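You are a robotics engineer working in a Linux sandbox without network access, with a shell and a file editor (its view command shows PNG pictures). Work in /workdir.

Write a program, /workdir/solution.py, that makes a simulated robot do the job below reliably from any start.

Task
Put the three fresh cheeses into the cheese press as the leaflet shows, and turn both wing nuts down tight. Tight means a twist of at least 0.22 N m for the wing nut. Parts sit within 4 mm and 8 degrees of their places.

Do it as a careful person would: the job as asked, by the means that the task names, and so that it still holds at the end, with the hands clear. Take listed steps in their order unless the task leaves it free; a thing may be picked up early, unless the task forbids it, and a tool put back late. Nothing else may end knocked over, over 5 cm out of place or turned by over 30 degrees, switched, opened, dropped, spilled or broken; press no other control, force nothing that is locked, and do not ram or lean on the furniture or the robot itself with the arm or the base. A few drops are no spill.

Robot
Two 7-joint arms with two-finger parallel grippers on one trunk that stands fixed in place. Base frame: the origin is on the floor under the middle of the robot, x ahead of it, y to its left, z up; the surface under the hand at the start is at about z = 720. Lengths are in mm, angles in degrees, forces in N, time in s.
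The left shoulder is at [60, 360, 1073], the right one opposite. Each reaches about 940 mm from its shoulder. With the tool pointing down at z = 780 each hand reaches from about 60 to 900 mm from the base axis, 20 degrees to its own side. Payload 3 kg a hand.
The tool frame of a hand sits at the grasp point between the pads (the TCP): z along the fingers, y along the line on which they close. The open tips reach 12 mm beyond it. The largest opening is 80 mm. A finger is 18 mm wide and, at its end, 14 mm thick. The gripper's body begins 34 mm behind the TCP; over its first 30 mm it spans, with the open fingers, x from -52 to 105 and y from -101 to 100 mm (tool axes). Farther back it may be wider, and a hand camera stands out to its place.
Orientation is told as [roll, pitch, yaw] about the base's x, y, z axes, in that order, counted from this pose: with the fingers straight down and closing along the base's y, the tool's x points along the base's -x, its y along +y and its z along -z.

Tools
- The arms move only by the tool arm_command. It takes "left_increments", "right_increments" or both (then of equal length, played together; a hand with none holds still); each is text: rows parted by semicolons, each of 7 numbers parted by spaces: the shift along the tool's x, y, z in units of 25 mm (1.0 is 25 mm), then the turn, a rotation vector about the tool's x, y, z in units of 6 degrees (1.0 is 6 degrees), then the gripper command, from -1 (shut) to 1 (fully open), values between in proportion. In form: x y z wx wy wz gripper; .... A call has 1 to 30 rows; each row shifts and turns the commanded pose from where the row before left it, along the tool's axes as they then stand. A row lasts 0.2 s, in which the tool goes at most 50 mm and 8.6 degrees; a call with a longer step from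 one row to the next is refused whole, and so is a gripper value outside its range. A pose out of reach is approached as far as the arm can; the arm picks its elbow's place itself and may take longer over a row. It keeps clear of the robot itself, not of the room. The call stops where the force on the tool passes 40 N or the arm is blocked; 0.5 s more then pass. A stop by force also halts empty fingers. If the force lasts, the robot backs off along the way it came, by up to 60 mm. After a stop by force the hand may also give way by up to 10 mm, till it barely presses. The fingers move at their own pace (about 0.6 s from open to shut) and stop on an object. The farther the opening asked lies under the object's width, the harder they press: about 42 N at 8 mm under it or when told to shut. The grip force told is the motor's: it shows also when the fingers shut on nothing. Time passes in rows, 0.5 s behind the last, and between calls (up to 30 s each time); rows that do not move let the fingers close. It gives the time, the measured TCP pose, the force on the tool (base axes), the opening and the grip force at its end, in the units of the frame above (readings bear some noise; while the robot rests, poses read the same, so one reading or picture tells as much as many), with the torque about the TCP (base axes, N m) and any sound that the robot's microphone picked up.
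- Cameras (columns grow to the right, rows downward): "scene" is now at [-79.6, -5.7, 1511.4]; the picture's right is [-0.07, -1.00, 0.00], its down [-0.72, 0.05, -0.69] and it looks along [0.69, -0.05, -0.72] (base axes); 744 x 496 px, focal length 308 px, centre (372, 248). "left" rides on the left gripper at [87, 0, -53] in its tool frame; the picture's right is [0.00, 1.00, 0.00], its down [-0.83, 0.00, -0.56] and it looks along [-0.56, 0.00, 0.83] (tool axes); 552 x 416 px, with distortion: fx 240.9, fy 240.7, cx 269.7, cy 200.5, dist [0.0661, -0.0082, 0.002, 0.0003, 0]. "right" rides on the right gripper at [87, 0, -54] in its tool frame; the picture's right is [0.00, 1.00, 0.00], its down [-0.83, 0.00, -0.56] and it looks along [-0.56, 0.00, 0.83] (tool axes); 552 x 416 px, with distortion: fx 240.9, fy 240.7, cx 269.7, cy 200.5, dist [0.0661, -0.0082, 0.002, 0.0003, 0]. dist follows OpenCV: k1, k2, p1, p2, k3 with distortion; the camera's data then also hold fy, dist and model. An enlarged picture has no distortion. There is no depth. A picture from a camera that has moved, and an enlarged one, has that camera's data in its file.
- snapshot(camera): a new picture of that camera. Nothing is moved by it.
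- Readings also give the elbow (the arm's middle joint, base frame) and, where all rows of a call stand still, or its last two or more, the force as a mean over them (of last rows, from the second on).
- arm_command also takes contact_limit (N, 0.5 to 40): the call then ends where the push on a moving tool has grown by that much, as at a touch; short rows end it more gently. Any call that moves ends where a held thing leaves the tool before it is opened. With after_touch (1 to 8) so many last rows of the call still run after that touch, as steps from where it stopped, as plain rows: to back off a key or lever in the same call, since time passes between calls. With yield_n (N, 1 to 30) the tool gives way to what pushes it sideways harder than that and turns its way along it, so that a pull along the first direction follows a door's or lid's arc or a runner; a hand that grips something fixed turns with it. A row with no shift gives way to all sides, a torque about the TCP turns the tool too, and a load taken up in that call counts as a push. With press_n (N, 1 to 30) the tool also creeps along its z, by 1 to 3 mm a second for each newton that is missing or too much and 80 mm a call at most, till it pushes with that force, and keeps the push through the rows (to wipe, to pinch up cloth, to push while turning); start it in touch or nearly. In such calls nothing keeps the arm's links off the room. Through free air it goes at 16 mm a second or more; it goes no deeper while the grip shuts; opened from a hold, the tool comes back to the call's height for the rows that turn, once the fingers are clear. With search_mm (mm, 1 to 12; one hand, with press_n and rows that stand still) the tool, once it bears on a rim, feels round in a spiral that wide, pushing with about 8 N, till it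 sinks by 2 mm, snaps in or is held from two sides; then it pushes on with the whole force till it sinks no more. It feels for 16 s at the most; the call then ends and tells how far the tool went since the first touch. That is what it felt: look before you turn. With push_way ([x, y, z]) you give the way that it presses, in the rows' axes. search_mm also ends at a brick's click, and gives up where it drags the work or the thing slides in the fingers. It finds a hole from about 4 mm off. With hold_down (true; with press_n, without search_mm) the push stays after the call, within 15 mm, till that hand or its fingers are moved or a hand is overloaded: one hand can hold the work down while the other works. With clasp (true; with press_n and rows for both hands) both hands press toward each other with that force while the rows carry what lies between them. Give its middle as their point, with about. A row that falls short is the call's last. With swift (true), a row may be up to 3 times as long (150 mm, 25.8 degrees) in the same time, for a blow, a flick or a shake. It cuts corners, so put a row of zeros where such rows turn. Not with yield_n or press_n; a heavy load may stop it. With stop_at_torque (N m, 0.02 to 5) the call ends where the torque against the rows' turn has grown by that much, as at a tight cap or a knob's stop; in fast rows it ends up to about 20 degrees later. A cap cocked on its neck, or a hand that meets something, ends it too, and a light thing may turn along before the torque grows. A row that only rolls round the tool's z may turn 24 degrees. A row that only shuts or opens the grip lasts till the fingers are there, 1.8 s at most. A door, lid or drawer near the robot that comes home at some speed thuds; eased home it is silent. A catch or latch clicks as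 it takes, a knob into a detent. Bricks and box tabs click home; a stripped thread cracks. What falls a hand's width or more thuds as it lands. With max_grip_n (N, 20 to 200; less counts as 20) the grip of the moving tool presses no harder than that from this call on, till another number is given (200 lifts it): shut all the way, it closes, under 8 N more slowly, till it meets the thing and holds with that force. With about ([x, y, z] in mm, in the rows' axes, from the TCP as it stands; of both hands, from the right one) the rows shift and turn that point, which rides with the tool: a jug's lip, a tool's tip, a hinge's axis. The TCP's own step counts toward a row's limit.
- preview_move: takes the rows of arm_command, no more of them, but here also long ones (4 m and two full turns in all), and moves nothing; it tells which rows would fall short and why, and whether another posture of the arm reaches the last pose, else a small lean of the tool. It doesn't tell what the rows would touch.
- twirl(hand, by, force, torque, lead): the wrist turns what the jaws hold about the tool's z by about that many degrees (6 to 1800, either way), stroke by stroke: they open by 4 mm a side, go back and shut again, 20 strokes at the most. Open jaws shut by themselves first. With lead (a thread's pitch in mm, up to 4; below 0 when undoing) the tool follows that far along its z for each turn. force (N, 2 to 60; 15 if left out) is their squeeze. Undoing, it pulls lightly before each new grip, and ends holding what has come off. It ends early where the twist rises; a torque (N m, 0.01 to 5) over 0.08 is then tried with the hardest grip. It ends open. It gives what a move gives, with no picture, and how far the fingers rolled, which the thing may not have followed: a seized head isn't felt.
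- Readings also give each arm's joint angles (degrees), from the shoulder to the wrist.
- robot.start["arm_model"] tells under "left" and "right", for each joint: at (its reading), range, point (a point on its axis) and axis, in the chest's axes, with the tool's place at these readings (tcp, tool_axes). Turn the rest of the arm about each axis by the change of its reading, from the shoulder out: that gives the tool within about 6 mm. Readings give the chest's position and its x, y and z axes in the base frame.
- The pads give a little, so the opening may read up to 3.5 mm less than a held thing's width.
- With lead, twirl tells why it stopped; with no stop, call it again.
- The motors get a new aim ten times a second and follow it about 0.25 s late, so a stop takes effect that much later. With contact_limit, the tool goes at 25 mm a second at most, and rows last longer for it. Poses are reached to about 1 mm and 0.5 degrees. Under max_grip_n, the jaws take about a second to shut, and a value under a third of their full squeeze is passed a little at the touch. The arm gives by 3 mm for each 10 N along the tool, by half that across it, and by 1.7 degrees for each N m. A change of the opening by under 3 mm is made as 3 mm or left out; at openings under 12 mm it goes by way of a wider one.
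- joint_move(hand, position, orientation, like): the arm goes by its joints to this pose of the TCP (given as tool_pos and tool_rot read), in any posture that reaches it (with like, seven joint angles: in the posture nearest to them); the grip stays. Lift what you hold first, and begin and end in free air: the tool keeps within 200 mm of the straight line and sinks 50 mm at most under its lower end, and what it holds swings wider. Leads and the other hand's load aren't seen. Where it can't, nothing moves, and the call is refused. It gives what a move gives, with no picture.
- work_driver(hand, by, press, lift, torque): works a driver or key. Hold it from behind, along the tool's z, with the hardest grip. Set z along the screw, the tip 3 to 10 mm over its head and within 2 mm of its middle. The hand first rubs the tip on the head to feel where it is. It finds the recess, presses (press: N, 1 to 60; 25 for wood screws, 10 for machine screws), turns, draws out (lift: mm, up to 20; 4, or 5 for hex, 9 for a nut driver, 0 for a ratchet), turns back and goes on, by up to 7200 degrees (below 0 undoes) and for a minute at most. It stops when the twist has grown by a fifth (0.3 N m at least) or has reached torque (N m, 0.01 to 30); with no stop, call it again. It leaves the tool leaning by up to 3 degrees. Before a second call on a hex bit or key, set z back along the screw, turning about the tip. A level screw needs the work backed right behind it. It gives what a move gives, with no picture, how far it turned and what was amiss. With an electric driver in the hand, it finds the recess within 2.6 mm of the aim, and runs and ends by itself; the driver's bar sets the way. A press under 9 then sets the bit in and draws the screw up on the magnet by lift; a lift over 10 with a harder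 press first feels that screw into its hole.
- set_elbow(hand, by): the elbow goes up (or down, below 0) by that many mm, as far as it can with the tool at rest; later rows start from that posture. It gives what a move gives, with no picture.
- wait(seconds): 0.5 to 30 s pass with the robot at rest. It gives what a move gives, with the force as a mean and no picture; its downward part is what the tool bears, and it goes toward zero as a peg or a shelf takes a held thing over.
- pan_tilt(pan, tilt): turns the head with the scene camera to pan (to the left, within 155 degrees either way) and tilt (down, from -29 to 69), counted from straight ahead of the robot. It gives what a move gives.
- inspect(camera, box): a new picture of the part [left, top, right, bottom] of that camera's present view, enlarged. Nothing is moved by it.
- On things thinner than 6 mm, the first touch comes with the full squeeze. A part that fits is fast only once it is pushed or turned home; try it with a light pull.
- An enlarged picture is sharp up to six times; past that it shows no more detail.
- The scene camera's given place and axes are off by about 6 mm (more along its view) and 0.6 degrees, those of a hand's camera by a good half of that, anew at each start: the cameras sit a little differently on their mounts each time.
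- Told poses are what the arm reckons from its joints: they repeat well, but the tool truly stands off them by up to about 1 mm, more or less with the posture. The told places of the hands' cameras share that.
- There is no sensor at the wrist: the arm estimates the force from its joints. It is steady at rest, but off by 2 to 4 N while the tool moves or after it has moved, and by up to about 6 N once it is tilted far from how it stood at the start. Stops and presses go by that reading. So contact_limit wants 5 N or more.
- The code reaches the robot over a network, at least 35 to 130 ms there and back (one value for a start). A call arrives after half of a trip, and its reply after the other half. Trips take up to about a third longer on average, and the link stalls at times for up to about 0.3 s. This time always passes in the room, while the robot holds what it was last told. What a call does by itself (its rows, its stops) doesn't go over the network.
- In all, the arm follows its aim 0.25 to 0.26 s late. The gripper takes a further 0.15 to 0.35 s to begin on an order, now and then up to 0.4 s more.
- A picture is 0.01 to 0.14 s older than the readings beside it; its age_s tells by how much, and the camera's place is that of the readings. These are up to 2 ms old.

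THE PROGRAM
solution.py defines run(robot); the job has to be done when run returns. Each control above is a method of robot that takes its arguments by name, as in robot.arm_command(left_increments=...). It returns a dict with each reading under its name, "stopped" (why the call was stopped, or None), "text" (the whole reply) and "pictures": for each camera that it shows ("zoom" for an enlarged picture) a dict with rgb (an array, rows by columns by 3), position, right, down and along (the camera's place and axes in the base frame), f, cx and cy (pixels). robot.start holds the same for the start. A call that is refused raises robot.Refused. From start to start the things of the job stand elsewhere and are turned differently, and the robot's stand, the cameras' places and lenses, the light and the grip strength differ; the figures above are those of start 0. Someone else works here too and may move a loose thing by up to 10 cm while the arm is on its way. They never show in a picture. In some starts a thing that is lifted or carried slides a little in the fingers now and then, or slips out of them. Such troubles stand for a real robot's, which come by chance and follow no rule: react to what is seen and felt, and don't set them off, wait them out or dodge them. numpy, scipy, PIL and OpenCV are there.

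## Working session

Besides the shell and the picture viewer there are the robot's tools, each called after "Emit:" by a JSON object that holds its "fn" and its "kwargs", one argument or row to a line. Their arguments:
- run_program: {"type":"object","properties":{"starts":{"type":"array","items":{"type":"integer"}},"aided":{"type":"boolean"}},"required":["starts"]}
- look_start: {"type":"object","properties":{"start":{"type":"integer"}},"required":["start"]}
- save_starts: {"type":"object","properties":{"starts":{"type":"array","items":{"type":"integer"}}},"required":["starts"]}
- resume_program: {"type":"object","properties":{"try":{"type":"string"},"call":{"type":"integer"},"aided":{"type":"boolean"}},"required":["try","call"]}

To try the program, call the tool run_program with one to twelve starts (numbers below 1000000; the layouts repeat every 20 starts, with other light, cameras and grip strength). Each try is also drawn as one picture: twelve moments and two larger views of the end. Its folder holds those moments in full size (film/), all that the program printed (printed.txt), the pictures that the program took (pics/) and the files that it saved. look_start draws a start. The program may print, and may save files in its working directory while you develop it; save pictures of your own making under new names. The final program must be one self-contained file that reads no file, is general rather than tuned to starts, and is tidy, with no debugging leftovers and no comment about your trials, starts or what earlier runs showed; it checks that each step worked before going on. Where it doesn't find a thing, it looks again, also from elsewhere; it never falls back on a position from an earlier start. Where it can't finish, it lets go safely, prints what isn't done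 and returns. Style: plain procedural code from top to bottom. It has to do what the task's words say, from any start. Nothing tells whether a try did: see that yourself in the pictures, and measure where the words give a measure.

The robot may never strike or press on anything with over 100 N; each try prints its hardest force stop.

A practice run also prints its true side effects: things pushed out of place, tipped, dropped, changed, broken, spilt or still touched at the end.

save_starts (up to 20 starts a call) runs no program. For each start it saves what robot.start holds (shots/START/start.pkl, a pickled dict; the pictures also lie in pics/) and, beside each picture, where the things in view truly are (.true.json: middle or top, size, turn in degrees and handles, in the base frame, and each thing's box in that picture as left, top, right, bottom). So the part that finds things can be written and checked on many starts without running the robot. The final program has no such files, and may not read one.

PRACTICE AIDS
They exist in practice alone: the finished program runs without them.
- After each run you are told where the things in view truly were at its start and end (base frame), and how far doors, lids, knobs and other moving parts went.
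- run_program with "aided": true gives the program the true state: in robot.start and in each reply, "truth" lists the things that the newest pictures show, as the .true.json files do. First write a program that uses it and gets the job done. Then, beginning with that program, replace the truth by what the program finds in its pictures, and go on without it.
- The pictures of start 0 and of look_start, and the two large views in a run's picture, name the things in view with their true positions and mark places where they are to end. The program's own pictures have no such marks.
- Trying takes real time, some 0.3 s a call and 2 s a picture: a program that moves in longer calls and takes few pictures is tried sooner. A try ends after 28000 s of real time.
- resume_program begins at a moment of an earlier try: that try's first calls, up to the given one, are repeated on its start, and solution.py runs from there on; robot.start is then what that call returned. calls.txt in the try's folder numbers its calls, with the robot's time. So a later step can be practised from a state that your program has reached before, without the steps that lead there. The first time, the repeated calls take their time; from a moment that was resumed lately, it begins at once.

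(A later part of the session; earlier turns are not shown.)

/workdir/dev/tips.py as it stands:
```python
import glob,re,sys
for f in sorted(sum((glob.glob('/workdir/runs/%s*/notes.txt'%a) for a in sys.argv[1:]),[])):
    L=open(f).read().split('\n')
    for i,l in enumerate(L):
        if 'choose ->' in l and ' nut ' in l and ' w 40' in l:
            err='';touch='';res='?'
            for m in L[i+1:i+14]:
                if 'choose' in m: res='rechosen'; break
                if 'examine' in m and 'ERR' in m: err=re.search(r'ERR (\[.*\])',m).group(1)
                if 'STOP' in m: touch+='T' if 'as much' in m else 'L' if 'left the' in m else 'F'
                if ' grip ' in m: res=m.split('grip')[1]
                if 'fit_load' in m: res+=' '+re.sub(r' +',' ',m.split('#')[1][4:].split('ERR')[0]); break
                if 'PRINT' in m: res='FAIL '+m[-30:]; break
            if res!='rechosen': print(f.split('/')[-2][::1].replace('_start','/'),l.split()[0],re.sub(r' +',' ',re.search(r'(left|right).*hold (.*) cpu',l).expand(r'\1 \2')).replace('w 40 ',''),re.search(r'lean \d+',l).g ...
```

```bash
cd /workdir; sed -e "s/' w 40' in l/(' w 11' in l or ' w 3.6' in l or ' w 18' in l)/" dev/tips.py > dev/tips2.py; python3 dev/tips2.py 03 04 05 | cut -c1-170; sed -n '/668.4/,$p' runs/051_start122/notes.txt | head -40 | cut -c1-200
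```

```text
033/103 99.4 right [-3. 14. 6.] 90 w 11 sw -6,-4 roll 65 lean 90 [-0.7 -1.1 -1.2]   10.6 30.3 .74 d [-0.2 -2.8 -0.1] [3.3 5.6 0.4] 
033/105 205.3 right [ 5. 15. 6.] 90 w 11 sw 2,1 roll -36 lean 88 [ 1.7  0.2 -0.1]   10.5 27.6 .79 d [-1.5 -0.9 1. ] [-1.3 -5.3 -3.3] 
033/106 99.3 right [-3. 14. 6.] 90 w 11 sw -6,-8 roll -109 lean 87 [ 0.3 -1.3 -0.3]   10.6 34.7 .69 d [-1.1 0.6 3. ] [ 6.9 7.9 -1.2] 
033/106 206.3 right [-3. 14. 8.] 82 w 11 sw 11,4 roll -69 lean 90 [-0.  -0.5 -0.1]   10.4 35.2 .66 d [-0.8 1. -1.3] [ 6.8 -7.2 -1. ] 
033/106 308.6 right [-16. 0. 24.] 180 w 3.6 sw -0,-0 roll 12 lean 0 [-0.1  0.1  0.2]   3.1 35.1 .55 d [0.1 0.1 0.2] [ 0.5 0.1 -0.5] 
033/108 98.7 right [-3. 14. 6.] 90 w 11 sw -8,-4 roll -109 lean 90 [-1.   0.7 -0.1]   10.5 29.9 .70 d [ 0.9 -3.4 0.4] [2.4 2.6 1.4] 
033/108 267.9 right [ 3. 14. 6.] 90 w 11 sw -6,-5 roll 78 lean 90 [-0.9  0.8  0. ]   10.5 31.1 .71 d [ 0.1 -1.3 -0.4] [ 2.6 0.5 -2.7] 
033/110 101.0 right [-3. 14. 8.] 82 w 11 sw 12,0 roll 105 lean 90 [ 0.3  0.2 -0.9]   10.5 37.2 .78 d [-1.1 0.8 2.8] [ 5.3 -10.8 -2.2] 
033/110 219.3 left [ 0. 14. 6.] 90 w 11 sw -11,-15 roll 41 lean 90 [ 0.9 -1.1 -0.3]   10.7 37.0 .72 d [ 0.5 -0.4 0.6] [5.6 2.3 0.6] 
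033/111 100.0 right [ 5. 15. 6.] 90 w 11 sw 1,1 roll -24 lean 88 [-1.4 -0.1 -0.2]   10.2 38.2 .72 d [ 0.5 -0.6 -0.4] [-0.3 -0.5 2.2] 
033/111 241.0 right [ 0. 14. 6.] 90 w 11 sw 14,18 roll 107 lean 90 [-1.2  0.4  0. ]   10.6 38.5 .74 d [-0.1 0.1 0.5] [ 2. -1.3 -2.1] 
033/113 100.7 right [ 0. 14. 6.] 90 w 11 sw 0,4 roll -63 lean 91 [-0.2 -1.1 -0.5]   10.6 28.7 .73 d [ 0.9 -0.3 0.6] [-1.1 -7.2 1.8] 
033/113 250.6 right [ 0. 14. 6.] 90 w 11 sw -0,0 roll -47 lean 90 [ 0.3 -0.8 -0.1]   10.8 29.3 .79 d [-0.5 -0.9 -0.3] [-4.5 5.2 -2.1] 
033/113 298.2 left [-3. 14. 8.] 82 w 11 sw 8,-8 roll -17 lean 90 [ 1.4  0.4 -2.9]   13.4 28.6 .53 d [-1.1 -3. 0.9] [-4.2 -1.4 -8.8] 
033/118 186.8 right [-5. 15. 8.] 82 w 11 sw 9,-1 roll -32 lean 90 [-0.4 -0.2  0.2]   10.2 37.0 .75 d [-0.6 -0.3 0.9] [ 5.1 -0.9 -2.2] 
034/50 676.7 right [-3. 14. 6.] 90 w 11 sw 5,5 roll 105 lean 90 [1.  0.3 0.4]   10.5 32.4 0.72 d [-1.2 3.7 -0.2] [0.2 2.3 0.9] 
034/50 1063.3 right [16. 0. 24.] 0 w 3.6 sw 1,-1 roll 64 lean 1 [-0.5  1.7 -2.3]   3.2 32.3 0.79 d [ 2.7 -0.6 2.8] [-0.2 -0.5 -0.4] 
037/42 1047.8 right [ 0. 14. 6.] 90 w 11 sw -13,-8 roll -95 lean 92 [-1.5  1.5  0.8] L FAIL  slipped out of the right hand
037/42 1111.5 right [ 3. 14. 6.] 90 w 11 sw 7,5 roll -97 lean 90 [-0.6  0.3 -0.8]   10.5 25.0 0.80 d [-1.5 0.7 0.2] [-2.1 -0.3 -1.5] 
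037/42 1172.7 right [ 0. 14. 6.] 90 w 11 sw 16,-11 roll -20 lean 91 [ 0.7  2.6 -1.9]   14.0 24.8 0.75 d [-0.5 -3. 1.4] [-1.2 1.8 -7.7] 
037/44 795.3 right [ 0. 14. 6.] 90 w 11 sw 6,-20 roll -28 lean 90 [ 2.9  0.6 -1.7]   10.7 33.4 0.53 d [-1.7 -1.3 5.8] [-0.8 11.2 -2. ] 
037/55 931.6 right [ 5. 14. 10.] 74 w 11 sw 10,-12 roll 70 lean 90 [ 0.3 -1.3  0.8]   12.0 38.3 0.70 d [-2.4 1.1 0.7] [ 6.1 -3.1 9.2] 
037/58 585.6 right [-5. 15. 6.] 90 w 11 sw 1,-1 roll -33 lean 91 [-0.5  0.4  1.4]   10.2 30.5 0.70 d [ 0.2 -0.1 0.4] [-0.6 -0.2 -1.6] 
039/60 622.2 right [ 0. 14. 6.] 90 w 11 sw 10,0 roll -30 lean 80 [ 0.6 -0.5 -0.4]   13.3 32.7 0.78 d [ 0.5 -0.9 0.5] [-0.6 -0. -0.1] 
039/63 599.5 right [-5. 15. 6.] 90 w 11 sw 1,1 roll 65 lean 90 [1.3 0.2 0.4]   10.5 31.8 0.69 d [ 0.8 0.9 -3.1] [4.2 1.6 4.1] 
039/63 1232.8 right [ 5. 15. 6.] 90 w 11 sw 1,-0 roll -17 lean 89 [ 2.3 -0.7 -0.3]   10.7 32.0 0.69 d [-2. -2.2 0.8] [ 0. -1.4 0.6] 
039/63 1361.6 left [ 0. 14. 6.] 90 w 11 sw 19,-1 roll -16 lean 89 [ 1.3 -0.1 -2.2] T  10.7 31.4 0.83 d [2.1 1.2 1.4] [ 1.1 1.8 -0.6] 
039/65 1132.6 right [ 5. 15. 6.] 90 w 11 sw 2,1 roll -37 lean 88 [-0.1 -0.3  0.1]   10.7 31.1 0.79 d [ 0.1 -0.4 -0.1] [-0.4 -7.1 -2.8] 
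039/65 1186.0 left [ 0. 14. 6.] 90 w 11 sw 18,-0 roll -15 lean 89 [ 1.6 -0.2 -3.3]   13.5 33.6 0.73 d [ 1.8 -0.5 2.2] [-0. -3.6 2.1] 
039/66 855.5 right [-3. 14. 6.] 90 w 11 sw -7,-8 roll -108 lean 88 [-2.   1.6  1. ]   10.5 37.9 0.77 d [-0.3 -2. -0.4] [ 0.1 2. -1. ] 
039/66 1142.1 right [-5. 15. 6.] 90 w 11 sw -0,-0 roll -67 lean 90 [-1.5  1.   0.6]   10.5 38.3 0.74 d [ 0.3 0.8 -2.8] [-0.9 -8.7 1.3] 
039/67 577.5 right [ 0. 14. 6.] 90 w 11 sw 13,0 roll -57 lean 78 [-0.5 -0.6 -0.2]   13.3 34.9 0.73 d [-0.8 -1.8 -0.7] [-2.3 1.8 -1.3] 
039/67 704.3 right [ 0. 14. 6.] 90 w 11 sw 4,-18 roll -69 lean 91 [ 1.   0.5 -1.3]   13.5 33.6 0.75 d [-0.3 -1.2 1.2] [-1.7 0.4 -2.1] 
039/67 759.1 left [ 0. 14. 6.] 90 w 11 sw 18,-5 roll -23 lean 91 [ 0.8  0.7 -1.6]   13.5 32.1 0.75 d [1.6 0.1 1.7] [-0.5 -1.1 1.1] 
039/68 551.8 right [ 0. 14. 6.] 90 w 11 sw -17,-8 roll -108 lean 90 [-0.2 -0.3 -1.3]   13.7 35.8 0.70 d [-0.6 -2.9 -0.1] [0.2 0.9 2.6] 
039/68 814.2 right [ 0. 14. 6.] 90 w 11 sw -14,-12 roll 77 lean 91 [ 1.   0.9 -1.5]   13.3 36.1 0.72 d [1.9 1.3 1. ] [ 1.3 -2.1 -1.4] 
039/69 579.8 right [ 0. 14. 6.] 90 w 11 sw 13,-11 roll 8 lean 90 [ 2.4  2.3 -2.8]   10.7 35.3 0.59 d [-1.9 -3. 2.3] [-11. 9.5 -0.6] 
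043/60 108.2 right [ 0. 15. 6.] 90 w 11 sw 0,-19 roll -46 lean 90 [-0.5  0.4 -0.1]   10.5 33.0 .76 d [ 0.3 0.1 -0. ] [-1.4 0.5 -0.4] 
043/60 152.5 left [ 0. 15. 7.] 86 w 11 sw 18,-5 roll -11 lean 90 [-0.1 -1.7 -0. ]   10.5 33.2 .73 d [-0. -0.4 -0.5] [ 0.3 -0.8 -0. ] 
043/60 186.5 left [-3. 15. 7.] 86 w 11 sw 9,-3 roll -12 lean 89 [ 0.2 -1.5  0.1]   10.5 33.1 .76 d [-0.5 -0.2 -1. ] [ 0.2 -1.1 -1.2] 
043/60 229.2 right [ 0. 15. 7.] 86 w 11 sw -18,-5 roll 13 lean 90 [ 0.3 -0.9 -0.1]   10.5 33.6 .75 d [0.2 0.9 0.6] [ 1.7 -3.6 1.4] 
043/60 289.7 right [ 0. 15. 7.] 86 w 11 sw 12,-13 roll -24 lean 90 [-0.8 -1.2 -0. ]   10.5 32.6 .71 d [-0.7 1.4 0.3] [-1.9 -0.6 -0.2] 
043/60 330.6 left [-3. 15. 7.] 86 w 11 sw 9,-2 roll -18 lean 88 [ 0.3 -0.9  0.3]   10.5 32.6 .76 d [-0.6 -1.2 0.2] [-2.9 -5.3 -0.4] 
043/60 388.4 left [ 0. 15. 7.] 86 w 11 sw -13,-14 roll 23 lean 90 [ 0.2 -1.2 -0.1]   10.5 33.0 .67 d [ 1.1 -0.1 0.7] [ 3.2 -3.7 1.9] 
043/60 422.1 left [ 0. 15. 7.] 86 w 11 sw -13,-12 roll 20 lean 90 [-0.5  0.5 -0. ]   10.5 32.6 .75 d [ 0.4 -1.1 0.4] [ 1.6 -3.4 3.8] 
043/60 464.2 right [ 3. 15. 7.] 86 w 11 sw -9,1 roll -16 lean 90 [-0.4 -0.4 -0. ]   12.2 33.0 .57 d [0.1 0.4 0.5] [-12. 5.6 9.8] 
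043/60 497.4 right [ 0. 15. 7.] 86 w 11 sw 13,-13 roll -19 lean 90 [-0.3 -1.2 -0. ]   10.5 32.8 .73 d [-0.5 1. 0.1] [-2.2 -2. -0.6] 
043/60 529.4 right [ 0. 15. 7.] 86 w 11 sw 12,-13 roll -18 lean 90 [-0.2 -0.8 -0. ]   10.5 33.3 .74 d [ 0.4 1.1 -0.1] [-1. -1.8 -1.3] 
043/60 561.4 right [ 0. 15. 7.] 86 w 11 sw 12,-13 roll -19 lean 90 [-0.9 -0.5 -0. ]   10.5 32.7 .74 d [ 0.4 1.2 -0.3] [-0.2 -1.2 -0.5] 
043/60 603.6 left [-3. 15. 7.] 86 w 11 sw 12,-5 roll -19 lean 90 [-0.4 -0.4  0.7]   10.5 32.8 .70 d [-0.7 -1. -1.1] [-2.2 -0.7 -0.5] 
043/60 662.1 left [ 0. 15. 7.] 86 w 11 sw -14,-13 roll 24 lean 90 [-0.  -0.1 -0.1]   10.5 33.1 0.69 d [-0.1 -1.6 0.3] [ 2.7 -2.5 1.9] 
043/61 154.0 right [ 0. 15. 7.] 86 w 11 sw -19,-3 roll 8 lean 90 [-0.5 -0.2 -0. ]   10.6 35.9 .77 d [-0.6 -0.3 -0.1] [ 0.1 -1.7 1.9] 
043/61 207.3 right [ 0. 15. 7.] 86 w 11 sw -20,-6 roll 10 lean 92 [ 0.1  0.3 -0. ]   10.6 36.1 .74 d [-0.7 0.9 -0. ] [ 1.2 -2. 2.1] 
043/61 240.9 right [ 3. 15. 7.] 86 w 11 sw -10,2 roll -21 lean 90 [-0.4  0.3 -0. ]   10.3 36.1 .73 d [-0.2 -0.1 -1.7] [ 8.1 -8.5 0.1] 
043/61 284.1 left [ 0. 15. 7.] 86 w 11 sw 19,-5 roll -15 lean 91 [-2.  -0.1 -0.1]   10.6 36.3 .74 d [-1.6 -1.3 0. ] [-0.3 -4.3 -3.2] 
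043/61 329.8 right [ 0. 15. 7.] 86 w 11 sw -19,-3 roll 8 lean 90 [-0.9  0.3 -0. ]   10.6 36.1 .74 d [-0.2 0.3 -0.4] [0.3 1.1 0.6] 
043/61 382.8 right [ 0. 15. 6.] 90 w 11 sw 14,-14 roll -24 lean 94 [-0.2 -0.3 -0.1]   10.6 36.0 .73 d [ 0.6 0.5 -0.2] [-1.1 1.2 0.9] 
043/61 424.7 left [-3. 15. 7.] 86 w 11 sw 10,0 roll 12 lean 90 [-1.2 -0.7 -0.1]   10.3 36.0 .79 d [-1.4 0.6 0.1] [-3.3 -4.3 0.8] 
043/61 469.7 right [ 0. 15. 7.] 86 w 11 sw -19,-3 roll 10 lean 90 [-1.2 -0.4 -0.1]   10.6 36.5 .75 d [-0.4 0.4 -0.4] [0.2 1.2 0.5] 
043/61 507.5 left [ 0. 15. 7.] 86 w 11 sw 19,-6 roll -17 lean 91 [-1.2 -0.  -0.1]   10.6 35.7 .75 d [-1.5 -1.1 -0. ] [ 0.1 -4.1 -2.5] 
043/61 562.3 left [-3. 15. 7.] 86 w 11 sw 8,-4 roll -13 lean 90 [-1.3  0.5 -0. ]   10.6 36.0 .80 d [-1.3 1.8 -0.2] [-3.2 -6.3 0.2] 
043/61 603.5 right [ 0. 15. 7.] 86 w 11 sw -19,-3 roll 3 lean 90 [-0.5  0.5 -0. ]   10.6 36.5 .75 d [-0.1 -0.1 0.1] [-0.3 0.4 1. ] 
043/61 644.5 left [-4. 15. 7.] 86 w 11 sw 5,-2 roll 20 lean 90 [-1.4 -0.  -0. ]   10.3 36.0 .72 d [-1.1 1.5 -0.4] [-6.9 -8.2 1.8] 
043/61 689.8 right [ 0. 15. 7.] 86 w 11 sw -19,-2 roll 2 lean 90 [-0.7 -0.3  0. ]   10.6 36.3 0.75 d [-0.2 0.1 -0.2] [-0.3 -0.5 1.4] 
043/62 114.7 right [ 0. 15. 6.] 90 w 11 sw 0,1 roll -60 lean 90 [-0.3  0.7  0. ]   10.4 30.1 .69 d [ 0.3 -0. -0.5] [-0.8 0.9 -1.3] 
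043/62 186.3 right [ 0. 15. 7.] 86 w 11 sw 12,-12 roll -27 lean 90 [-0.8 -0.8  0. ]   10.4 30.2 .70 d [0.5 1.7 0.2] [ 0.6 -1.2 1.1] 
043/62 229.3 left [-3. 15. 7.] 86 w 11 sw 9,-2 roll -8 lean 88 [ 0.8 -1.   0.3]   10.4 29.9 .81 d [0.3 0.5 0.3] [-0.7 -5.1 0.8] 
043/62 263.3 left [-3. 15. 7.] 86 w 11 sw 11,2 roll 17 lean 90 [ 1.1 -1.9 -0. ]   10.4 30.1 .74 d [ 0.1 0.9 -0.2] [-1.2 -0.9 -1.2] 
043/62 298.1 left [-3. 15. 7.] 86 w 11 sw 10,-3 roll -11 lean 89 [ 0.3 -1.7  0.2]   10.4 29.8 .75 d [ 0.9 -0. 0.5] [-1. -2. -1.3] 
043/62 344.4 right [ 0. 15. 7.] 86 w 11 sw -18,-5 roll 13 lean 90 [-0.6  0.2 -0. ]   10.4 30.2 .76 d [ 0.1 -0.3 -0.2] [-0.1 0.3 0.8] 
043/62 389.7 left [ 0. 15. 7.] 86 w 11 sw -13,-13 roll 22 lean 90 [-0.   0.  -0.1]   10.4 30.1 .72 d [ 1.2 -0.8 0.4] [ 2. -2.3 1.3] 
043/62 439.9 right [ 3. 15. 7.] 86 w 11 sw -11,1 roll -22 lean 90 [-0.5  0.7 -0.1]   10.4 29.8 .75 d [-0.4 -0.7 0.3] [-0.9 -3.1 -0.2] 
043/62 486.2 left [ 0. 15. 7.] 86 w 11 sw 19,-3 roll -18 lean 89 [ 0.5 -1.6  0.1]   10.4 30.2 .74 d [0.5 0.1 0.3] [ 1.2 -1.1 -1.2] 
043/62 522.2 left [-3. 15. 7.] 86 w 11 sw 10,1 roll 15 lean 90 [ 0.7 -0.9 -0.1]   10.4 30.1 .76 d [0.9 0.1 0.4] [-0.5 -0.9 -0.7] 
043/62 570.9 right [ 0. 15. 7.] 86 w 11 sw 13,-12 roll -27 lean 90 [-0.8  0.  -0. ]   10.4 29.6 .72 d [-0. 0.7 -0.2] [-1.7 -1.4 0.5] 
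043/62 676.7 right [ 0. 15. 7.] 86 w 11 sw 13,-14 roll -24 lean 92 [-1.8 -0.1 -0. ]   10.4 30.1 .72 d [0.5 1.6 0.1] [-0.6 -1.1 -1. ] 
043/62 719.5 left [-3. 15. 7.] 86 w 11 sw 10,-3 roll -10 lean 89 [ 0.4 -1.8  0.1]   10.4 30.2 0.77 d [1.4 1.1 0.1] [-2.8 -6.4 0.5] 
043/63 110.4 right [-3. 15. 7.] 86 w 11 sw -10,-2 roll 65 lean 90 [ 2.1  0.1 -0. ]   10.7 31.7 .76 d [1.9 0. 1.7] [-0.7 6.9 -0.9] 
043/63 170.1 left [ 0. 15. 7.] 86 w 11 sw -13,-13 roll 18 lean 90 [-0.4  2.3 -0.1]   10.5 31.6 .75 d [ 1.3 -0.6 -0.3] [ 0.7 -2.1 1. ] 
043/63 215.5 right [ 3. 15. 7.] 86 w 11 sw -9,1 roll -16 lean 90 [ 1.6 -0.5  0.1]   10.7 32.5 .70 d [-0.3 -1.6 0.3] [-2.2 -2.9 0.6] 
043/63 257.4 left [ 0. 15. 7.] 86 w 11 sw 19,-4 roll -13 lean 89 [1.5 0.8 0.1]   10.5 32.2 .83 d [1.1 0.3 0. ] [-0.4 -0.7 -0.1] 
043/63 305.3 right [ 0. 15. 6.] 90 w 11 sw 15,-9 roll -16 lean 90 [ 1.3 -0.6  0. ]   10.7 31.8 .74 d [ 1.3 0.3 -0. ] [-0.8 -1.5 -1.7] 
043/63 360.0 right [ 3. 15. 7.] 86 w 11 sw -9,0 roll -20 lean 90 [ 2. -0.  0.]   10.7 31.7 .70 d [ 0.2 -1.3 0.8] [-2.4 -3. 1. ] 
043/63 414.0 right [ 0. 15. 7.] 86 w 11 sw 13,-13 roll -22 lean 90 [ 2.7  0.2 -0. ]   10.7 32.0 .69 d [ 0.1 -0.3 0.5] [-5.3 -3.4 -2.7] 
043/63 457.0 left [ 0. 15. 7.] 86 w 11 sw -17,-5 roll -5 lean 90 [ 0.5  1.9 -0. ]   10.5 32.4 .75 d [ 1.1 -1.1 -0.7] [-0.2 -1.1 0.6] 
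043/63 512.5 left [ 0. 15. 7.] 86 w 11 sw -14,-13 roll 25 lean 90 [ 0.4  1.5 -0.1]   10.5 32.4 .73 d [ 1.3 -0.3 0. ] [ 1.1 -2. 0.7] 
043/63 555.1 right [ 3. 15. 7.] 86 w 11 sw -7,-3 roll 9 lean 89 [ 1.9 -0.5  0.1]   10.5 31.9 .66 d [ 0.5 -1.1 -0.5] [-1.7 -3.6 1.1] 
043/63 595.6 left [ 0. 15. 7.] 86 w 11 sw 19,-4 roll -7 lean 90 [ 1.2  0.6 -0. ]   10.5 31.6 .82 d [ 2.1 -0.3 0. ] [-0.3 -0.2 -0.2] 
043/63 631.6 left [ 0. 15. 7.] 86 w 11 sw -13,-13 roll 21 lean 90 [-0.4  1.8 -0.1]   10.5 32.0 .73 d [ 1.1 -0.3 1.1] [ 4. -5.6 2. ] 
043/63 663.0 left [ 0. 15. 7.] 86 w 11 sw -14,-13 roll 15 lean 90 [ 0.1  2.3 -0.1]   10.5 31.7 .75 d [ 1.2 -0.9 -0.2] [ 1.2 -2.3 0.9] 
043/63 707.9 right [ 3. 15. 7.] 86 w 11 sw -8,-3 roll 6 lean 89 [1.8 0.6 0.1]   10.7 32.4 0.67 d [ 0.5 -1.9 -0.6] [ 0.6 -4.3 2.4] 
043/64 142.4 right [ 3. 15. 7.] 86 w 11 sw 6,-5 roll -29 lean 91 [-0.7  0.9 -0. ]   10.4 35.9 .76 d [2. 0.6 0.3] [ 1.5 2.9 -1.5] 
043/64 191.2 left [ 0. 15. 7.] 86 w 11 sw -15,-13 roll 25 lean 91 [-1.   0.1 -0.1]   10.4 36.3 .75 d [-0.3 -0.8 0.8] [ 5.2 -3. 3.5] 
043/64 240.3 right [ 4. 15. 7.] 86 w 11 sw -6,-2 roll -10 lean 91 [-0.9  1.  -0.1]   10.4 35.7 .76 d [ 0.4 -1.2 -0.6] [-0.6 -6.2 -3.7] 
043/64 284.6 left [ 0. 15. 7.] 86 w 11 sw -18,-6 roll 4 lean 90 [-1.3  0.1 -0.1]   10.4 36.5 .75 d [-2.1 -0.5 0.3] [ 2.1 -1.7 0.6] 
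043/64 329.9 right [ 4. 15. 7.] 86 w 11 sw -6,-1 roll -13 lean 90 [-1.6  0.4 -0. ]   10.4 36.1 .79 d [-0.9 -1.1 -0.7] [ 3.5 -4. -0.8] 
043/64 364.3 right [ 0. 15. 7.] 86 w 11 sw 19,-4 roll 24 lean 90 [-1.2  1.4 -0.1]   10.7 35.3 .74 d [-0.5 0.7 0.4] [-0.8 -2.9 -1.8] 
043/64 399.3 right [ 3. 15. 7.] 86 w 11 sw -9,-5 roll 20 lean 90 [-1.1  0.2 -0.1]   10.4 36.2 .72 d [-0.1 0.6 -0.6] [ 3.4 -1. 1.1] 
043/64 443.3 left [-4. 15. 7.] 86 w 11 sw 6,-2 roll 26 lean 90 [-1.  -0.6 -0.1]   10.4 36.5 .79 d [-1.6 1.9 -0. ] [-0.4 -7.6 1.7] 
043/64 485.5 right [-3. 15. 7.] 86 w 11 sw 10,-0 roll 47 lean 90 [-0.4  0.7 -0.1]   10.7 36.1 .69 d [-2.2 2.2 1.1] [-1.1 -7.3 -0. ] 
043/64 521.9 right [ 0. 15. 7.] 86 w 11 sw 19,-6 roll 12 lean 91 [-1.1  0.8 -0.1]   10.4 36.3 .75 d [-1. 0.6 0.6] [-1.4 -3.6 -0.6] 
043/64 557.4 right [ 3. 15. 7.] 86 w 11 sw -10,1 roll -6 lean 90 [-1.   1.  -0.1]   10.4 36.4 .74 d [-1.1 -1. -0.6] [ 0.3 -2.2 -0.4] 
043/64 590.4 right [ 3. 15. 7.] 86 w 11 sw -10,1 roll -8 lean 90 [-0.9  0.6 -0. ]   10.4 36.4 .74 d [-1.2 0.2 -1.9] [ 6.9 -4.3 0.3] 
043/64 625.1 right [ 3. 15. 7.] 86 w 11 sw -9,-4 roll 14 lean 90 [-0.9  0.3 -0.1]   10.4 36.1 0.73 d [-0.6 -0.5 -0.9] [ 2.2 -1.1 -0.6] 
043/65 115.3 right [ 0. 15. 6.] 90 w 11 sw 18,-8 roll 29 lean 88 [ 1.2 -1.5  0.2]   10.7 29.7 .73 d [ 1.6 1.1 -0.4] [-0.5 2.3 0.7] 
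043/65 184.6 right [ 0. 15. 7.] 86 w 11 sw -14,-12 roll 38 lean 89 [1.4 0.5 0.1]   10.5 30.6 .80 d [ 1.1 1.1 -0.1] [-0.2 -0.3 0.9] 
043/65 230.5 left [ 0. 15. 7.] 86 w 11 sw -14,-11 roll 23 lean 90 [-0.3  3.5 -0.1]   10.5 30.4 .73 d [ 1.9 -2.4 -0.8] [ 0.3 -1.4 -0.3] 
043/65 277.7 right [ 3. 15. 7.] 86 w 11 sw -11,0 roll 5 lean 86 [ 1.2 -0.8  0.7]   10.4 31.0 .79 d [ 0.2 -0.5 -1.5] [ 2.2 -3.3 -0.1] 
043/65 324.6 left [-3. 15. 7.] 86 w 11 sw 11,-1 roll 18 lean 92 [ 0.5  0.8 -0.1]   10.5 30.1 .62 d [ 1.4 -0.1 -3.3] [-7.3 -4.5 -0.1] 
043/65 378.6 right [ 0. 15. 7.] 86 w 11 sw 9,-14 roll -32 lean 91 [ 1.  -0.8 -0. ]   10.7 32.5 .72 d [1.4 0.7 0.9] [-2.8 -3. 0.2] 
043/65 424.9 left [ 0. 15. 7.] 86 w 11 sw 18,-4 roll -4 lean 89 [1.  1.3 0.1]   10.7 31.9 .73 d [ 0.3 -1.3 0.8] [ 0.5 -4.2 -2. ] 
043/65 472.3 right [ 3. 15. 7.] 86 w 11 sw -10,1 roll -19 lean 90 [ 0.6 -0.7 -0. ]   10.5 31.9 .77 d [-0.4 -1.1 -0.7] [-1.2 -4.9 -1.7] 
043/65 529.7 right [ 3. 15. 7.] 86 w 11 sw -9,1 roll -22 lean 90 [ 0.9 -0.1 -0.1]   10.5 30.7 .68 d [ 0.1 -1.4 -1.4] [ 0.1 -6.1 -3.4] 
< truncated lines 114-151 >
....3 -2.2 -0.2] [-1. -4.1 -0.9] 
043/68 491.7 right [ 3. 15. 7.] 86 w 11 sw -10,1 roll -15 lean 89 [ 0.9 -0.7  0. ]   10.4 35.6 .77 d [ 0.3 -1.6 0.4] [-0. -5.3 -0.4] 
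043/68 547.2 right [ 0. 15. 7.] 86 w 11 sw -18,-0 roll -3 lean 90 [ 0.8 -0.7 -0. ]   10.4 35.7 .73 d [1.3 1.5 0.6] [ 2.9 -4.6 3. ] 
043/68 602.7 right [ 0. 15. 7.] 86 w 11 sw 15,-13 roll -23 lean 90 [ 0.7 -0.6 -0.1]   10.4 35.6 .72 d [1.3 1. 0.5] [-2.8 -3.3 -3.1] 
043/68 646.3 left [ 0. 15. 7.] 86 w 11 sw 18,-5 roll -9 lean 91 [ 1.4  1.2 -0. ]   10.4 36.0 .73 d [ 0.5 -3.4 1.1] [-6.5 -5.4 -3.9] 
043/68 682.3 left [-3. 15. 7.] 86 w 11 sw 9,1 roll 16 lean 90 [ 0.5  1.7 -0. ]   10.4 35.8 0.73 d [ 0.2 2. -0.7] [-1.3 -3.7 0.8] 
043/69 109.0 right [ 0. 15. 6.] 90 w 11 sw 13,-11 roll 8 lean 90 [-0.3 -0.6 -0.1]   10.4 32.9 .81 d [ 2. 0. -0.6] [-0.8 -1.7 0.1] 
043/69 176.2 right [ 0. 15. 7.] 86 w 11 sw 14,-14 roll -20 lean 92 [-0.5 -0.9 -0.1]   10.4 32.5 .73 d [0.2 1.2 0.1] [-2.2 -1.1 -0.4] 
043/69 209.1 right [ 0. 15. 7.] 86 w 11 sw 13,-12 roll -16 lean 90 [-0.4 -0.5 -0. ]   10.4 34.9 .74 d [ 0.6 1.4 -0.7] [ 0.4 -0.4 -0.4] 
043/69 242.4 right [ 0. 15. 7.] 86 w 11 sw 13,-12 roll -18 lean 90 [ 0.1 -1.2 -0. ]   10.4 35.3 .73 d [1.2 0.3 0.4] [-2.4 -2.6 -1.6] 
043/69 285.6 left [-3. 15. 6.] 90 w 11 sw 8,-1 roll -9 lean 91 [ 0.1  2.1 -0.1]   10.4 33.2 .74 d [-0.7 -1.8 0.4] [-5.9 -3.9 -1.2] 
043/69 335.0 right [ 3. 15. 7.] 86 w 11 sw -9,2 roll -22 lean 89 [-0.4 -0.5  0.1]   10.4 33.0 .78 d [0.3 1. 0.1] [-1.3 -3.3 -0.5] 
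043/69 384.7 left [ 0. 15. 6.] 90 w 11 sw -16,-10 roll 17 lean 90 [-1.4  1.9 -0.1]   10.4 29.5 .72 d [ 0.9 -1.1 0.1] [ 1.1 -2.5 2.8] 
043/69 442.1 left [ 0. 15. 7.] 86 w 11 sw -14,-12 roll 19 lean 90 [-1.7  2.4 -0.1]   10.4 33.6 .68 d [ 0.6 -1.1 0.4] [ 2.2 -3.6 2.5] 
043/69 491.2 left [ 0. 15. 7.] 86 w 11 sw -13,-12 roll 23 lean 90 [-1.1  2.  -0. ]   10.4 34.6 .69 d [ 0.8 -1.1 -0.5] [ 1.8 -3. 1.6] 
043/69 532.5 right [ 0. 15. 7.] 86 w 11 sw -14,-14 roll 41 lean 90 [ 0.5  0.8 -0.1]   10.4 34.4 .77 d [0.6 1.9 0.2] [ 2.7 -2.7 0.8] 
043/69 577.3 left [-3. 15. 7.] 86 w 11 sw 12,-2 roll 25 lean 94 [ 0.1  1.  -0.1]   10.4 35.8 .61 d [ 0.3 0.2 -2.7] [-6.7 -6.5 0.1] 
043/69 630.9 left [ 0. 15. 7.] 86 w 11 sw -14,-12 roll 22 lean 90 [-1.   2.4 -0.1]   10.4 33.5 .73 d [ 0.8 -1. -0.1] [ 1.1 -1.6 1.5] 
043/69 683.9 left [ 0. 15. 7.] 86 w 11 sw -13,-12 roll 25 lean 90 [-1.4  2.4 -0.1]   10.4 34.4 .73 d [ 0.8 -1.6 -0.1] [ 1.2 -2. 1. ] 
043/69 727.5 right [ 3. 15. 7.] 86 w 11 sw -9,-1 roll 14 lean 87 [ 0.1 -0.   0.5]   10.4 28.7 0.77 d [1.3 1.1 0.3] [ 0.2 -4.7 0.5] 
043/70 113.5 right [ 0. 15. 7.] 86 w 11 sw 6,-5 roll 91 lean 94 [ 0.1 -0.2 -0. ]   10.4 28.6 .77 d [0.4 0.1 1.1] [ 4.2 -3.8 1.2] 
043/70 175.0 right [ 3. 15. 7.] 86 w 11 sw -8,-3 roll 8 lean 90 [ 0.4 -0.8  0. ]   10.4 27.9 .70 d [ 1.1 -1.5 -1.3] [ 2.7 -6.8 -1.7] 
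043/70 218.6 left [-3. 15. 6.] 90 w 11 sw 8,0 roll -7 lean 90 [1.4 0.6 0. ]   10.4 27.6 .77 d [ 1.6 0.7 -0.5] [-3.6 0.4 0.5] 
043/70 272.6 left [-4. 15. 6.] 90 w 11 sw 4,1 roll 15 lean 91 [ 0.9 -0.  -0.1]   10.4 27.7 .79 d [1.2 0.1 0.5] [-8. -5.1 -0.2] 
043/70 317.9 right [ 3. 15. 7.] 86 w 11 sw -9,2 roll -14 lean 89 [ 0.1 -1.6  0.1]   10.4 27.9 .57 d [-0.3 -0.8 -2.6] [ 2.9 -5.9 -2. ] 
043/70 362.6 left [ 0. 15. 6.] 90 w 11 sw -14,-8 roll 22 lean 88 [-0.5  1.3  0.3]   10.4 27.8 .71 d [ 1.5 -0.9 -0.4] [ 0.1 -4.2 0.6] 
043/70 414.7 left [ 0. 15. 7.] 86 w 11 sw -15,-11 roll 15 lean 89 [-0.3  1.4  0.1]   10.4 28.6 .73 d [ 0.7 -1.1 0. ] [ 2.3 -2.5 0.7] 
043/70 457.2 right [ 3. 15. 7.] 86 w 11 sw -10,1 roll -14 lean 89 [-0.5 -1.5  0.1]   10.4 27.9 .63 d [ 0.2 -1.6 -0.8] [-2.3 -5.7 -2.2] 
043/70 509.1 right [ 0. 15. 7.] 86 w 11 sw 13,-13 roll -18 lean 91 [-0.4 -2.3 -0. ]   10.4 27.5 .72 d [ 1.2 1. -0.1] [-1.3 -1. 1.3] 
043/70 551.3 left [-3. 15. 6.] 90 w 11 sw 6,-4 roll -40 lean 90 [ 1.4 -0.5 -0.1]   10.4 27.3 .70 d [ 1.7 -1.5 -0.3] [-4.6 2. -0.5] 
043/70 592.1 right [ 3. 15. 7.] 86 w 11 sw -10,1 roll -21 lean 90 [ 0.  -0.7 -0. ]   10.8 27.6 .63 d [-0.5 -1.6 -0.9] [-0.8 -9.9 -2.1] 
043/70 625.4 right [ 3. 15. 7.] 86 w 11 sw -9,2 roll -12 lean 89 [ 0.1 -0.3  0.2]   10.4 28.2 .71 d [ 0.8 -0.9 1.3] [ 3.5 -5.2 1.8] 
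043/70 666.9 left [ 0. 15. 6.] 90 w 11 sw -15,-9 roll 15 lean 91 [ 0.4  1.8 -0.1]   10.4 28.2 .72 d [ 2.4 -0.4 -0.2] [ 0.6 -1.9 0.6] 
043/70 709.5 right [ 3. 15. 7.] 86 w 11 sw -10,2 roll -17 lean 89 [-0.1 -1.2  0.1]   10.4 28.0 0.74 d [1.7 0.3 1.2] [ 1.4 -9. 0.8] 
043/71 111.6 right [ 6. 15. 7.] 86 w 11 sw -2,-0 roll -25 lean 88 [-0.1 -0.4  0.3]   10.3 36.2 .72 d [-1. -0.6 -0. ] [-2.4 -0. 0. ] 
043/71 152.7 right [ 0. 15. 7.] 86 w 11 sw 13,-12 roll -17 lean 90 [ 0.3 -0.4 -0. ]   10.6 36.3 .71 d [1.1 0.8 1.3] [-2.5 -4.6 0.1] 
043/71 210.8 right [ 3. 15. 7.] 86 w 11 sw -8,-5 roll 10 lean 90 [ 0.9 -0.3 -0.1]   10.6 36.2 .76 d [ 0.7 -0.9 0.5] [ 1.7 -5.3 0.2] 
043/71 268.5 right [ 3. 15. 7.] 86 w 11 sw -9,1 roll -18 lean 90 [ 1.5 -0.1 -0. ]   10.4 36.0 .77 d [-0.8 -1.8 -0.6] [ 3.4 -4.4 -1.5] 
043/71 326.8 right [ 0. 15. 7.] 86 w 11 sw 13,-13 roll -28 lean 90 [ 1.  -1.  -0.1]   10.4 35.7 .75 d [ 0.7 -0. 0.1] [-1.8 -1.8 -2.3] 
043/71 374.2 left [ 0. 15. 7.] 86 w 11 sw 18,5 roll 20 lean 90 [ 1.4  1.6 -0. ]   10.4 36.1 .77 d [1.2 0.4 0.1] [-0.4 -0.5 -0.5] 
043/71 424.4 right [ 0. 15. 7.] 86 w 11 sw -18,-5 roll 10 lean 90 [ 1.  -0.  -0.1]   10.4 36.0 .76 d [0.5 0.1 0.3] [ 0.1 -0.1 1. ] 
043/71 458.8 right [ 0. 15. 7.] 86 w 11 sw -19,-5 roll 12 lean 90 [ 0.9 -0.8 -0. ]   10.6 36.1 .73 d [-0.3 2.5 1.1] [ 4.7 -4.6 1.3] 
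043/71 505.7 left [-3. 15. 7.] 86 w 11 sw 9,0 roll 17 lean 90 [ 1.1  1.7 -0. ]   10.4 36.0 .74 d [-0.2 0.9 -1.3] [-1.6 -5.8 0.8] 
043/71 553.6 right [ 0. 15. 7.] 86 w 11 sw -14,-13 roll 39 lean 90 [ 1.  -0.2  0. ]   10.4 35.8 .72 d [0.4 0.9 0.4] [ 0.1 -0.3 1.1] 
043/71 613.4 right [ 0. 15. 7.] 86 w 11 sw 13,-13 roll -24 lean 90 [ 1.6 -0.3 -0. ]   10.4 35.7 .74 d [-0.4 0.2 -0.1] [-1.3 -1.1 -0.2] 
043/71 647.6 right [ 3. 15. 7.] 86 w 11 sw -10,0 roll -17 lean 90 [ 0.7 -0.6 -0.1]   10.6 35.7 .72 d [ 1.3 -2. -0.5] [-0.5 -7.6 -1.2] 
043/71 683.7 right [ 0. 15. 7.] 86 w 11 sw -18,-5 roll 14 lean 90 [0.8 0.2 0. ]   10.4 36.1 .74 d [0.9 0.3 0.1] [-0.4 0.9 0.1] 
043/71 728.5 left [ 0. 14. 8.] 82 w 11 sw 20,2 roll 15 lean 90 [ 0.7  1.4 -0. ]   10.4 35.7 0.77 d [1. 0.6 1.1] [ 0. -5.6 -3.8] 
044/73 686.7 right [ 0. 15. 6.] 90 w 11 sw -6,-16 roll -63 lean 90 [-0.2 -1.5 -0. ]   10.5 30.1 0.73 d [ 0.2 -0.9 -0.1] [-0.7 0.2 -0.4] 
044/73 740.4 right [ 0. 15. 6.] 90 w 11 sw 4,-18 roll -41 lean 90 [-0.9 -1.3 -0.1]   10.5 30.9 0.77 d [ 1.2 0.3 -0.4] [-1. 0.1 -0.4] 
044/73 1002.9 right [ 0. 15. 6.] 90 w 11 sw 0,0 roll -47 lean 90 [ 0.3 -0.8  0. ]   10.5 30.5 0.75 d [-0.4 -0.4 0.3] [-0.8 -0.1 -0.5] 
044/73 1051.4 right [ 0. 14. 2.] 102 w 11 sw -18,-10 roll -36 lean 123 [ 0.5 -0.3 -0.4]   10.5 29.8 0.80 d [ 0.1 -0.5 -0.6] [ 6.8 3.4 -0.6] 
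044/74 595.2 right [ 0. 15. 6.] 90 w 11 sw 11,-15 roll -5 lean 90 [-0.5 -1.4 -0. ]   10.5 21.8 0.77 d [ 0.9 1.2 -0.7] [ 0.7 0.7 -0. ] 
044/74 830.9 right [-5. 15. 1.] 106 w 11 sw -29,-11 roll -36 lean 135 [ 0.1 -0.7  0.3] T  10.5 21.7 0.77 d [ 0.6 -2. -0.6] [9.5 2.7 0.9] 
044/76 1193.0 right [ 4. 15. 6.] 90 w 11 sw -3,2 roll 27 lean 89 [ 0.1 -0.1  0.1]   10.7 25.5 0.72 d [-0.3 -1.4 0.5] [ 1.6 -6.3 -2.3] 
044/77 604.8 right [ 0. 15. 6.] 90 w 11 sw 5,-17 roll -31 lean 90 [-0.7 -0.7 -0. ]   10.6 26.1 0.76 d [ 1.5 0.3 -0.9] [-0.7 -0.4 -1.5] 
044/77 708.1 right [ 3. 15. 6.] 90 w 11 sw 6,-12 roll -21 lean 83 [ 0.7 -2.1  1.2]   10.6 25.6 0.76 d [ 0.9 0.1 -1. ] [1.4 3.3 0.1] 
044/77 1165.8 right [19. 0. 23.] 20 w 3.6 sw 5,-2 roll -73 lean 23 [-0.5 -0.3  0.7]   3.1 25.6 0.81 d [ 0.7 -0. -0.3] [ 0.1 0.9 -0.1] 
044/80 1217.1 right [ 0. 15. 6.] 90 w 11 sw 0,-18 roll -46 lean 90 [-0.7  0.5 -0. ]   10.7 28.1 0.76 d [ 1. -0.4 0.4] [-0.2 -0.5 0.3] 
044/80 1399.3 left [-16. 0. 24.] 0 w 3.6 sw -3,-22 roll 79 lean 22 [-0.3  0.5  0.5]   3.3 28.0 0.86 d [ 0.2 0.4 -0.6] [ 0.2 0.5 -0.3] 
044/88 643.9 right [ 0. 15. 6.] 90 w 11 sw -17,-8 roll -109 lean 90 [ 0.2 -0.2 -0. ]   10.8 31.1 0.69 d [-0.4 1. 1. ] [ 6.3 5.5 -1.2] 
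044/88 964.5 right [ 0. 15. 6.] 90 w 11 sw 16,16 roll -96 lean 91 [-0.3 -0.3  1. ]   10.6 31.4 0.73 d [-0.2 -0.3 0.2] [-0.3 1. 0.9] 
044/91 595.3 right [ 7. 15. 3.] 98 w 11 sw 12,-0 roll -25 lean 88 [-1.4 -0.5  0.4]   10.1 33.6 0.69 d [ 1.1 0.4 -0.7] [ 4.6 -2. -0.1] 
046/74 1399.1 right [ 4. 15. 6.] 90 w 11 sw -3,2 roll -38 lean 90 [-0.2 -1.  -0.1]   10.5 22.1 .76 d [ 0.6 0.9 -0.7] [ 3.4 -3.2 -1.1] 
048/74 926.9 left [ 0. 15. 6.] 90 w 11 sw 15,10 roll 21 lean 90 [-0.8  0.7  0.4]   10.5 22.1 78 d [0.4 0.1 0.4] [ 1.8 -1.9 -0.4] 
048/74 1009.9 right [ 0. 15. 6.] 90 w 11 sw -18,1 roll 9 lean 90 [ 0.5 -0.7  0.4]   10.5 22.2 .75 d [ 0.8 0.8 -1.1] [-0.4 -0.4 1.3] 
048/74 1110.6 left [ 0. 15. 6.] 90 w 11 sw 19,1 roll -5 lean 90 [-0.5  0.7 -0.1]   10.7 22.2 .79 d [-0. -0.3 0.4] [-0.1 -1.3 0.4] 
048/74 1192.7 right [ 0. 15. 6.] 90 w 11 sw -19,-2 roll 16 lean 90 [ 0.1 -0.8 -0.7]   10.7 21.6 .75 d [-0.5 0. -0.3] [ 0.1 -1.2 -0.5] 
048/74 1313.9 right [ 0. 15. 6.] 90 w 11 sw 4,-12 roll 27 lean 78 [ 1.2 -0.7  0.8]   10.7 21.4 .75 d [-0.1 1.4 0.5] [-2.1 2.3 -1.9] 
048/74 1408.7 left [ 0. 15. 6.] 90 w 11 sw -16,-8 roll 20 lean 90 [-0.9  1.5  0. ]   10.5 21.4 .74 d [ 0.3 -0.4 0.2] [ 1.1 -1.6 1.1] 
048/74 1492.4 right [ 0. 15. 6.] 90 w 11 sw -18,-0 roll 10 lean 90 [ 0.3 -0.3 -0.4]   10.5 22.0 .72 d [ 0.7 0.1 -0.3] [-0.5 -0.2 0.6] 
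048/74 1601.7 left [ 0. 15. 6.] 90 w 11 sw 15,-1 roll -13 lean 91 [-1.   1.5  0.3]   10.5 22.1 .74 d [-0.6 0.5 -0.4] [ 2.3 -0.6 0.9] 
048/74 1681.4 right [ 0. 15. 6.] 90 w 11 sw -18,-0 roll 12 lean 90 [ 0.9 -0.6 -0.1]   10.5 22.5 0.73 d [ 0.2 0.6 -0.5] [0.3 0.3 0. ] 
048/74 1779.0 right [ 0. 15. 6.] 90 w 11 sw -7,-21 roll 74 lean 91 [ 1.5 -0.4  0.6]   10.5 21.6 0.75 d [-0.3 1.2 -1.4] [0.4 2.3 0.5] 
048/74 1825.3 left [ 0. 15. 6.] 90 w 11 sw 16,-1 roll -9 lean 91 [-0.2  1.  -0. ]   10.7 21.9 0.76 d [ 0.2 -0.2 0.5] [ 0.1 -2.7 -1.4] 
048/74 1908.7 right [ 0. 15. 6.] 90 w 11 sw -19,-0 roll 12 lean 90 [ 1.  -0.6 -0.5]   10.7 21.7 0.75 d [-0.3 -0.1 0.2] [ 0.3 0.2 -0.6] 
048/74 2038.5 left [ 0. 15. 6.] 90 w 11 sw 20,1 roll -10 lean 90 [-0.1  0.9  0.6]   10.5 21.9 0.79 d [ 0. -0.4 -0.3] [ 0. -1.9 0. ] 
048/74 2119.3 right [ 0. 15. 6.] 90 w 11 sw -20,0 roll 15 lean 89 [ 0.5 -0.6  0.3]   10.5 22.8 0.78 d [ 1.1 0.7 -0.3] [ 0.7 -2.9 0.8] 
048/74 2225.2 left [ 0. 15. 6.] 90 w 11 sw 18,1 roll -8 lean 90 [-0.6  1.1 -0.3]   10.5 21.4 0.75 d [-0.6 0.2 0.3] [0.7 0.2 0.5] 
048/74 2304.5 right [ 0. 15. 6.] 90 w 11 sw -19,-0 roll 12 lean 90 [ 0.7 -0.3 -0.5]   10.7 22.4 0.76 d [-0.4 0.3 -0.2] [ 0.2 -1.2 -0.4] 
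048/74 2450.1 left [ 0. 15. 6.] 90 w 11 sw 18,2 roll -4 lean 90 [-1.  1. -0.]   10.7 21.9 0.74 d [-0.8 -0.6 -0.1] [-0.6 1.2 0.6] 
051/120 769.0 right [ 0. 15. 6.] 90 w 11 sw -0,-17 roll -45 lean 91 [-2.1  0.4 -0. ]   10.4 24.8 0.75 d [ 1.1 0.1 -0.3] [-0. -0.9 0.6] 
051/120 870.0 right [-16. 0. 24.] 0 w 3.6 sw -1,1 roll -23 lean 1 [-0.7  0.2  0.1]   3.2 25.1 0.34 d [0. 0. 0.] [-0. -0. -0.] 
051/120 1197.7 right [ 0. 15. 7.] 86 w 11 sw 11,-14 roll -34 lean 88 [-1.2 -0.9  0.2]   10.4 25.6 0.73 d [1.1 0.2 0.1] [-1.7 -2.1 -0.1] 
051/121 580.0 right [-3. 15. 7.] 86 w 11 sw 8,-2 roll 26 lean 85 [ 0.7 -2.1  1.1] T FAIL ething on their way to the nut
051/123 636.0 right [-6. 15. 6.] 90 w 11 sw 1,2 roll 66 lean 91 [ 0.6  0.8 -0. ]   10.3 32.9 0.75 d [ 0.2 1.1 -2.3] [0.2 2.8 1.1] 
051/125 833.2 right [ 6. 15. 6.] 90 w 11 sw 2,1 roll -37 lean 88 [-1.5 -1.3  0.3]   10.5 24.0 0.73 d [ 1.1 -0.3 -0.5] [1. 0. 4.7] 
051/126 569.3 right [-3. 15. 6.] 90 w 11 sw -7,-9 roll -109 lean 87 [-0.8  1.   0.5]   10.5 24.9 0.75 d [-0. -1.1 -0.3] [0. 4.4 0. ] 
051/127 607.4 right [ 0. 15. 6.] 90 w 11 sw 13,1 roll -58 lean 78 [-0.9  0.7  0. ]   10.6 29.4 0.69 d [ 0.4 -0.3 -0.3] [ 0.1 -0.2 0.9] 
051/128 597.7 right [ 0. 15. 6.] 90 w 11 sw -17,-8 roll -109 lean 90 [-0.7 -1.6 -0.1]   10.8 24.8 0.74 d [-0.5 0.9 0.7] [ 0.8 0.9 -0. ] 
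051/132 826.8 right [ 0. 15. 6.] 90 w 11 sw 0,1 roll -10 lean 89 [-0.1 -0.   0.1]   10.6 29.5 0.77 d [ 0.4 -0. -0. ] [-0.5 -0.4 0.2] 
 668.4 examine nut #106 0.74 d [-1.6  3.   3.6] [ -7.8 -21.   -0. ] ERR [ 1.  -0.2 -0. ] tilt 89.8/90
 668.4 choose nut->('bed', 0) none cpu 84
 668.4 choose ->('board', 0) right nut at [ 817. -404.  739.] lean 90 hold [-1.  3. 21.] 90 w 40 sw 0,0 roll -151 cpu 88
 677.6 examine nut #108 0.80 d [ 0.2  0.4 -0. ] [ 0.  -0.1  0.6] ERR [ 1.1  0.2 -0. ] tilt 89.8/90
 679.1 examine nut #109 0.78 d [-0.1  0.2 -0. ] [ 0.  -0.   0.3] ERR [ 0.9  0.4 -0.1] tilt 89.7/90
 687.9   STOP arm_command stopped in row 8 (right hand): the force on the tool changed by as much as was asked; the commanded pose now l
 687.9 reach_for [ 0.3 -0.1  0.2] F [-0.1, -1.0, 0.6]
 689.0   STOP arm_command stopped in row 1 (right hand): the held thing left the tool; the commanded pose is now the measured one
 694.1 PRINT start the right nut: the fingers have missed the nut
 694.1 SAVE recover_1_482 call 482
 694.1 real 971
 703.9   joint_move right [ 30. -34. -49. 149. -30.  59.   3.] -> [-28. -23.   7. 150.   3.  52. -23.] [430.1, -500.3, 1019.8] 2.4s
 710.0 find_again nut missing []
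 710.0 SAVE start_nut_-128.0_490 call 490
 710.0 real 986
 710.0 choose []->('bed', 0) none cpu 91
 721.3 examine nut #111 0.66 d [2.7 2.7 3.8] [-17.1   9.6   0. ] ERR [ 1.  -0.3 -0.1] tilt 90.7/90
 721.3 choose nut->('bed', 0) none cpu 92
 721.3 choose ->('board', 0) right nut at [ 837. -471.  739.] lean 91 hold [ 2.  6. 11.] 67 w 40 sw -12,-20 roll -68 cpu 94
 729.2 examine nut #113 0.81 d [-1.3  0.9 -0.1] [ 0.3  0.1 -0.1] ERR [-0.3  0.6 -0.1] tilt 90.5/90
 730.7 examine nut #114 0.86 d [ 0.4 -0.2 -0. ] [ 0.1  0.  -0.4] ERR [ 0.1  0.5 -0.1] tilt 90.4/90
 739.1 reach_for [-0.  -0.2  0.1] F [-0.8, -0.6, 3.5]
 742.2 grip 39.0 33.2
 743.1   STOP arm_command stopped in row 3 (right hand): the held thing left the tool; the commanded pose is now the measured one
 743.1   SLIP right nut rows 5 from [ 826. -465.  745.] at [ 826. -464.  755.] to [ 826. -465.  770.] F 0.0 
 743.1 PRINT start the right nut: the nut has slipped out of the right hand
 743.1 SAVE recover_2_511 call 511
 743.1 real 1020
 751.2   joint_move right [  5. -25. -26. 150. -14.  54. -10.] -> [-27. -23.   7. 151.   3.  52. -23.] [429.8, -500.0, 1020.0] 1.7s
 807.9 survey missing ['nut']
 836.8 find_on_press nut ['ERR [-0.6 -0.9 -3.7] tilt 91.0/90']
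 860.0 find_on_press nut ['ERR [-0.6 -0.9 -3.7] tilt 91.0/90']
 860.0 find_again nut missing ['nut']
 860.0 PRINT start the right nut: a nut is not in sight
 860.0 SAVE recover_3_570 call 570
 860.0 real 1201
 893.8   POSTURE left [-144.   39.  125.  149.  -36.   61.    7.] [427.5, 498.8, 1017.5]
 896.1   POSTURE left [-144.   40.  126.  149.  -36.   62.    7.] [427.6, 498.7, 1020.0]
 900.7   joint_move left [-144.   40.  126.  149.  -36.   62.    7.] -> [-28. -23.   7. 150.   3.  53. -23.] [430.1, 500.3, 1020.2] 4.6s
 918.5 find_bed_again d [1.4 0.3 0. ] [ 0. -0.  0.] ERR [  1.1  -0.8 -56. ] tilt 0.0/0 beyond -16
```

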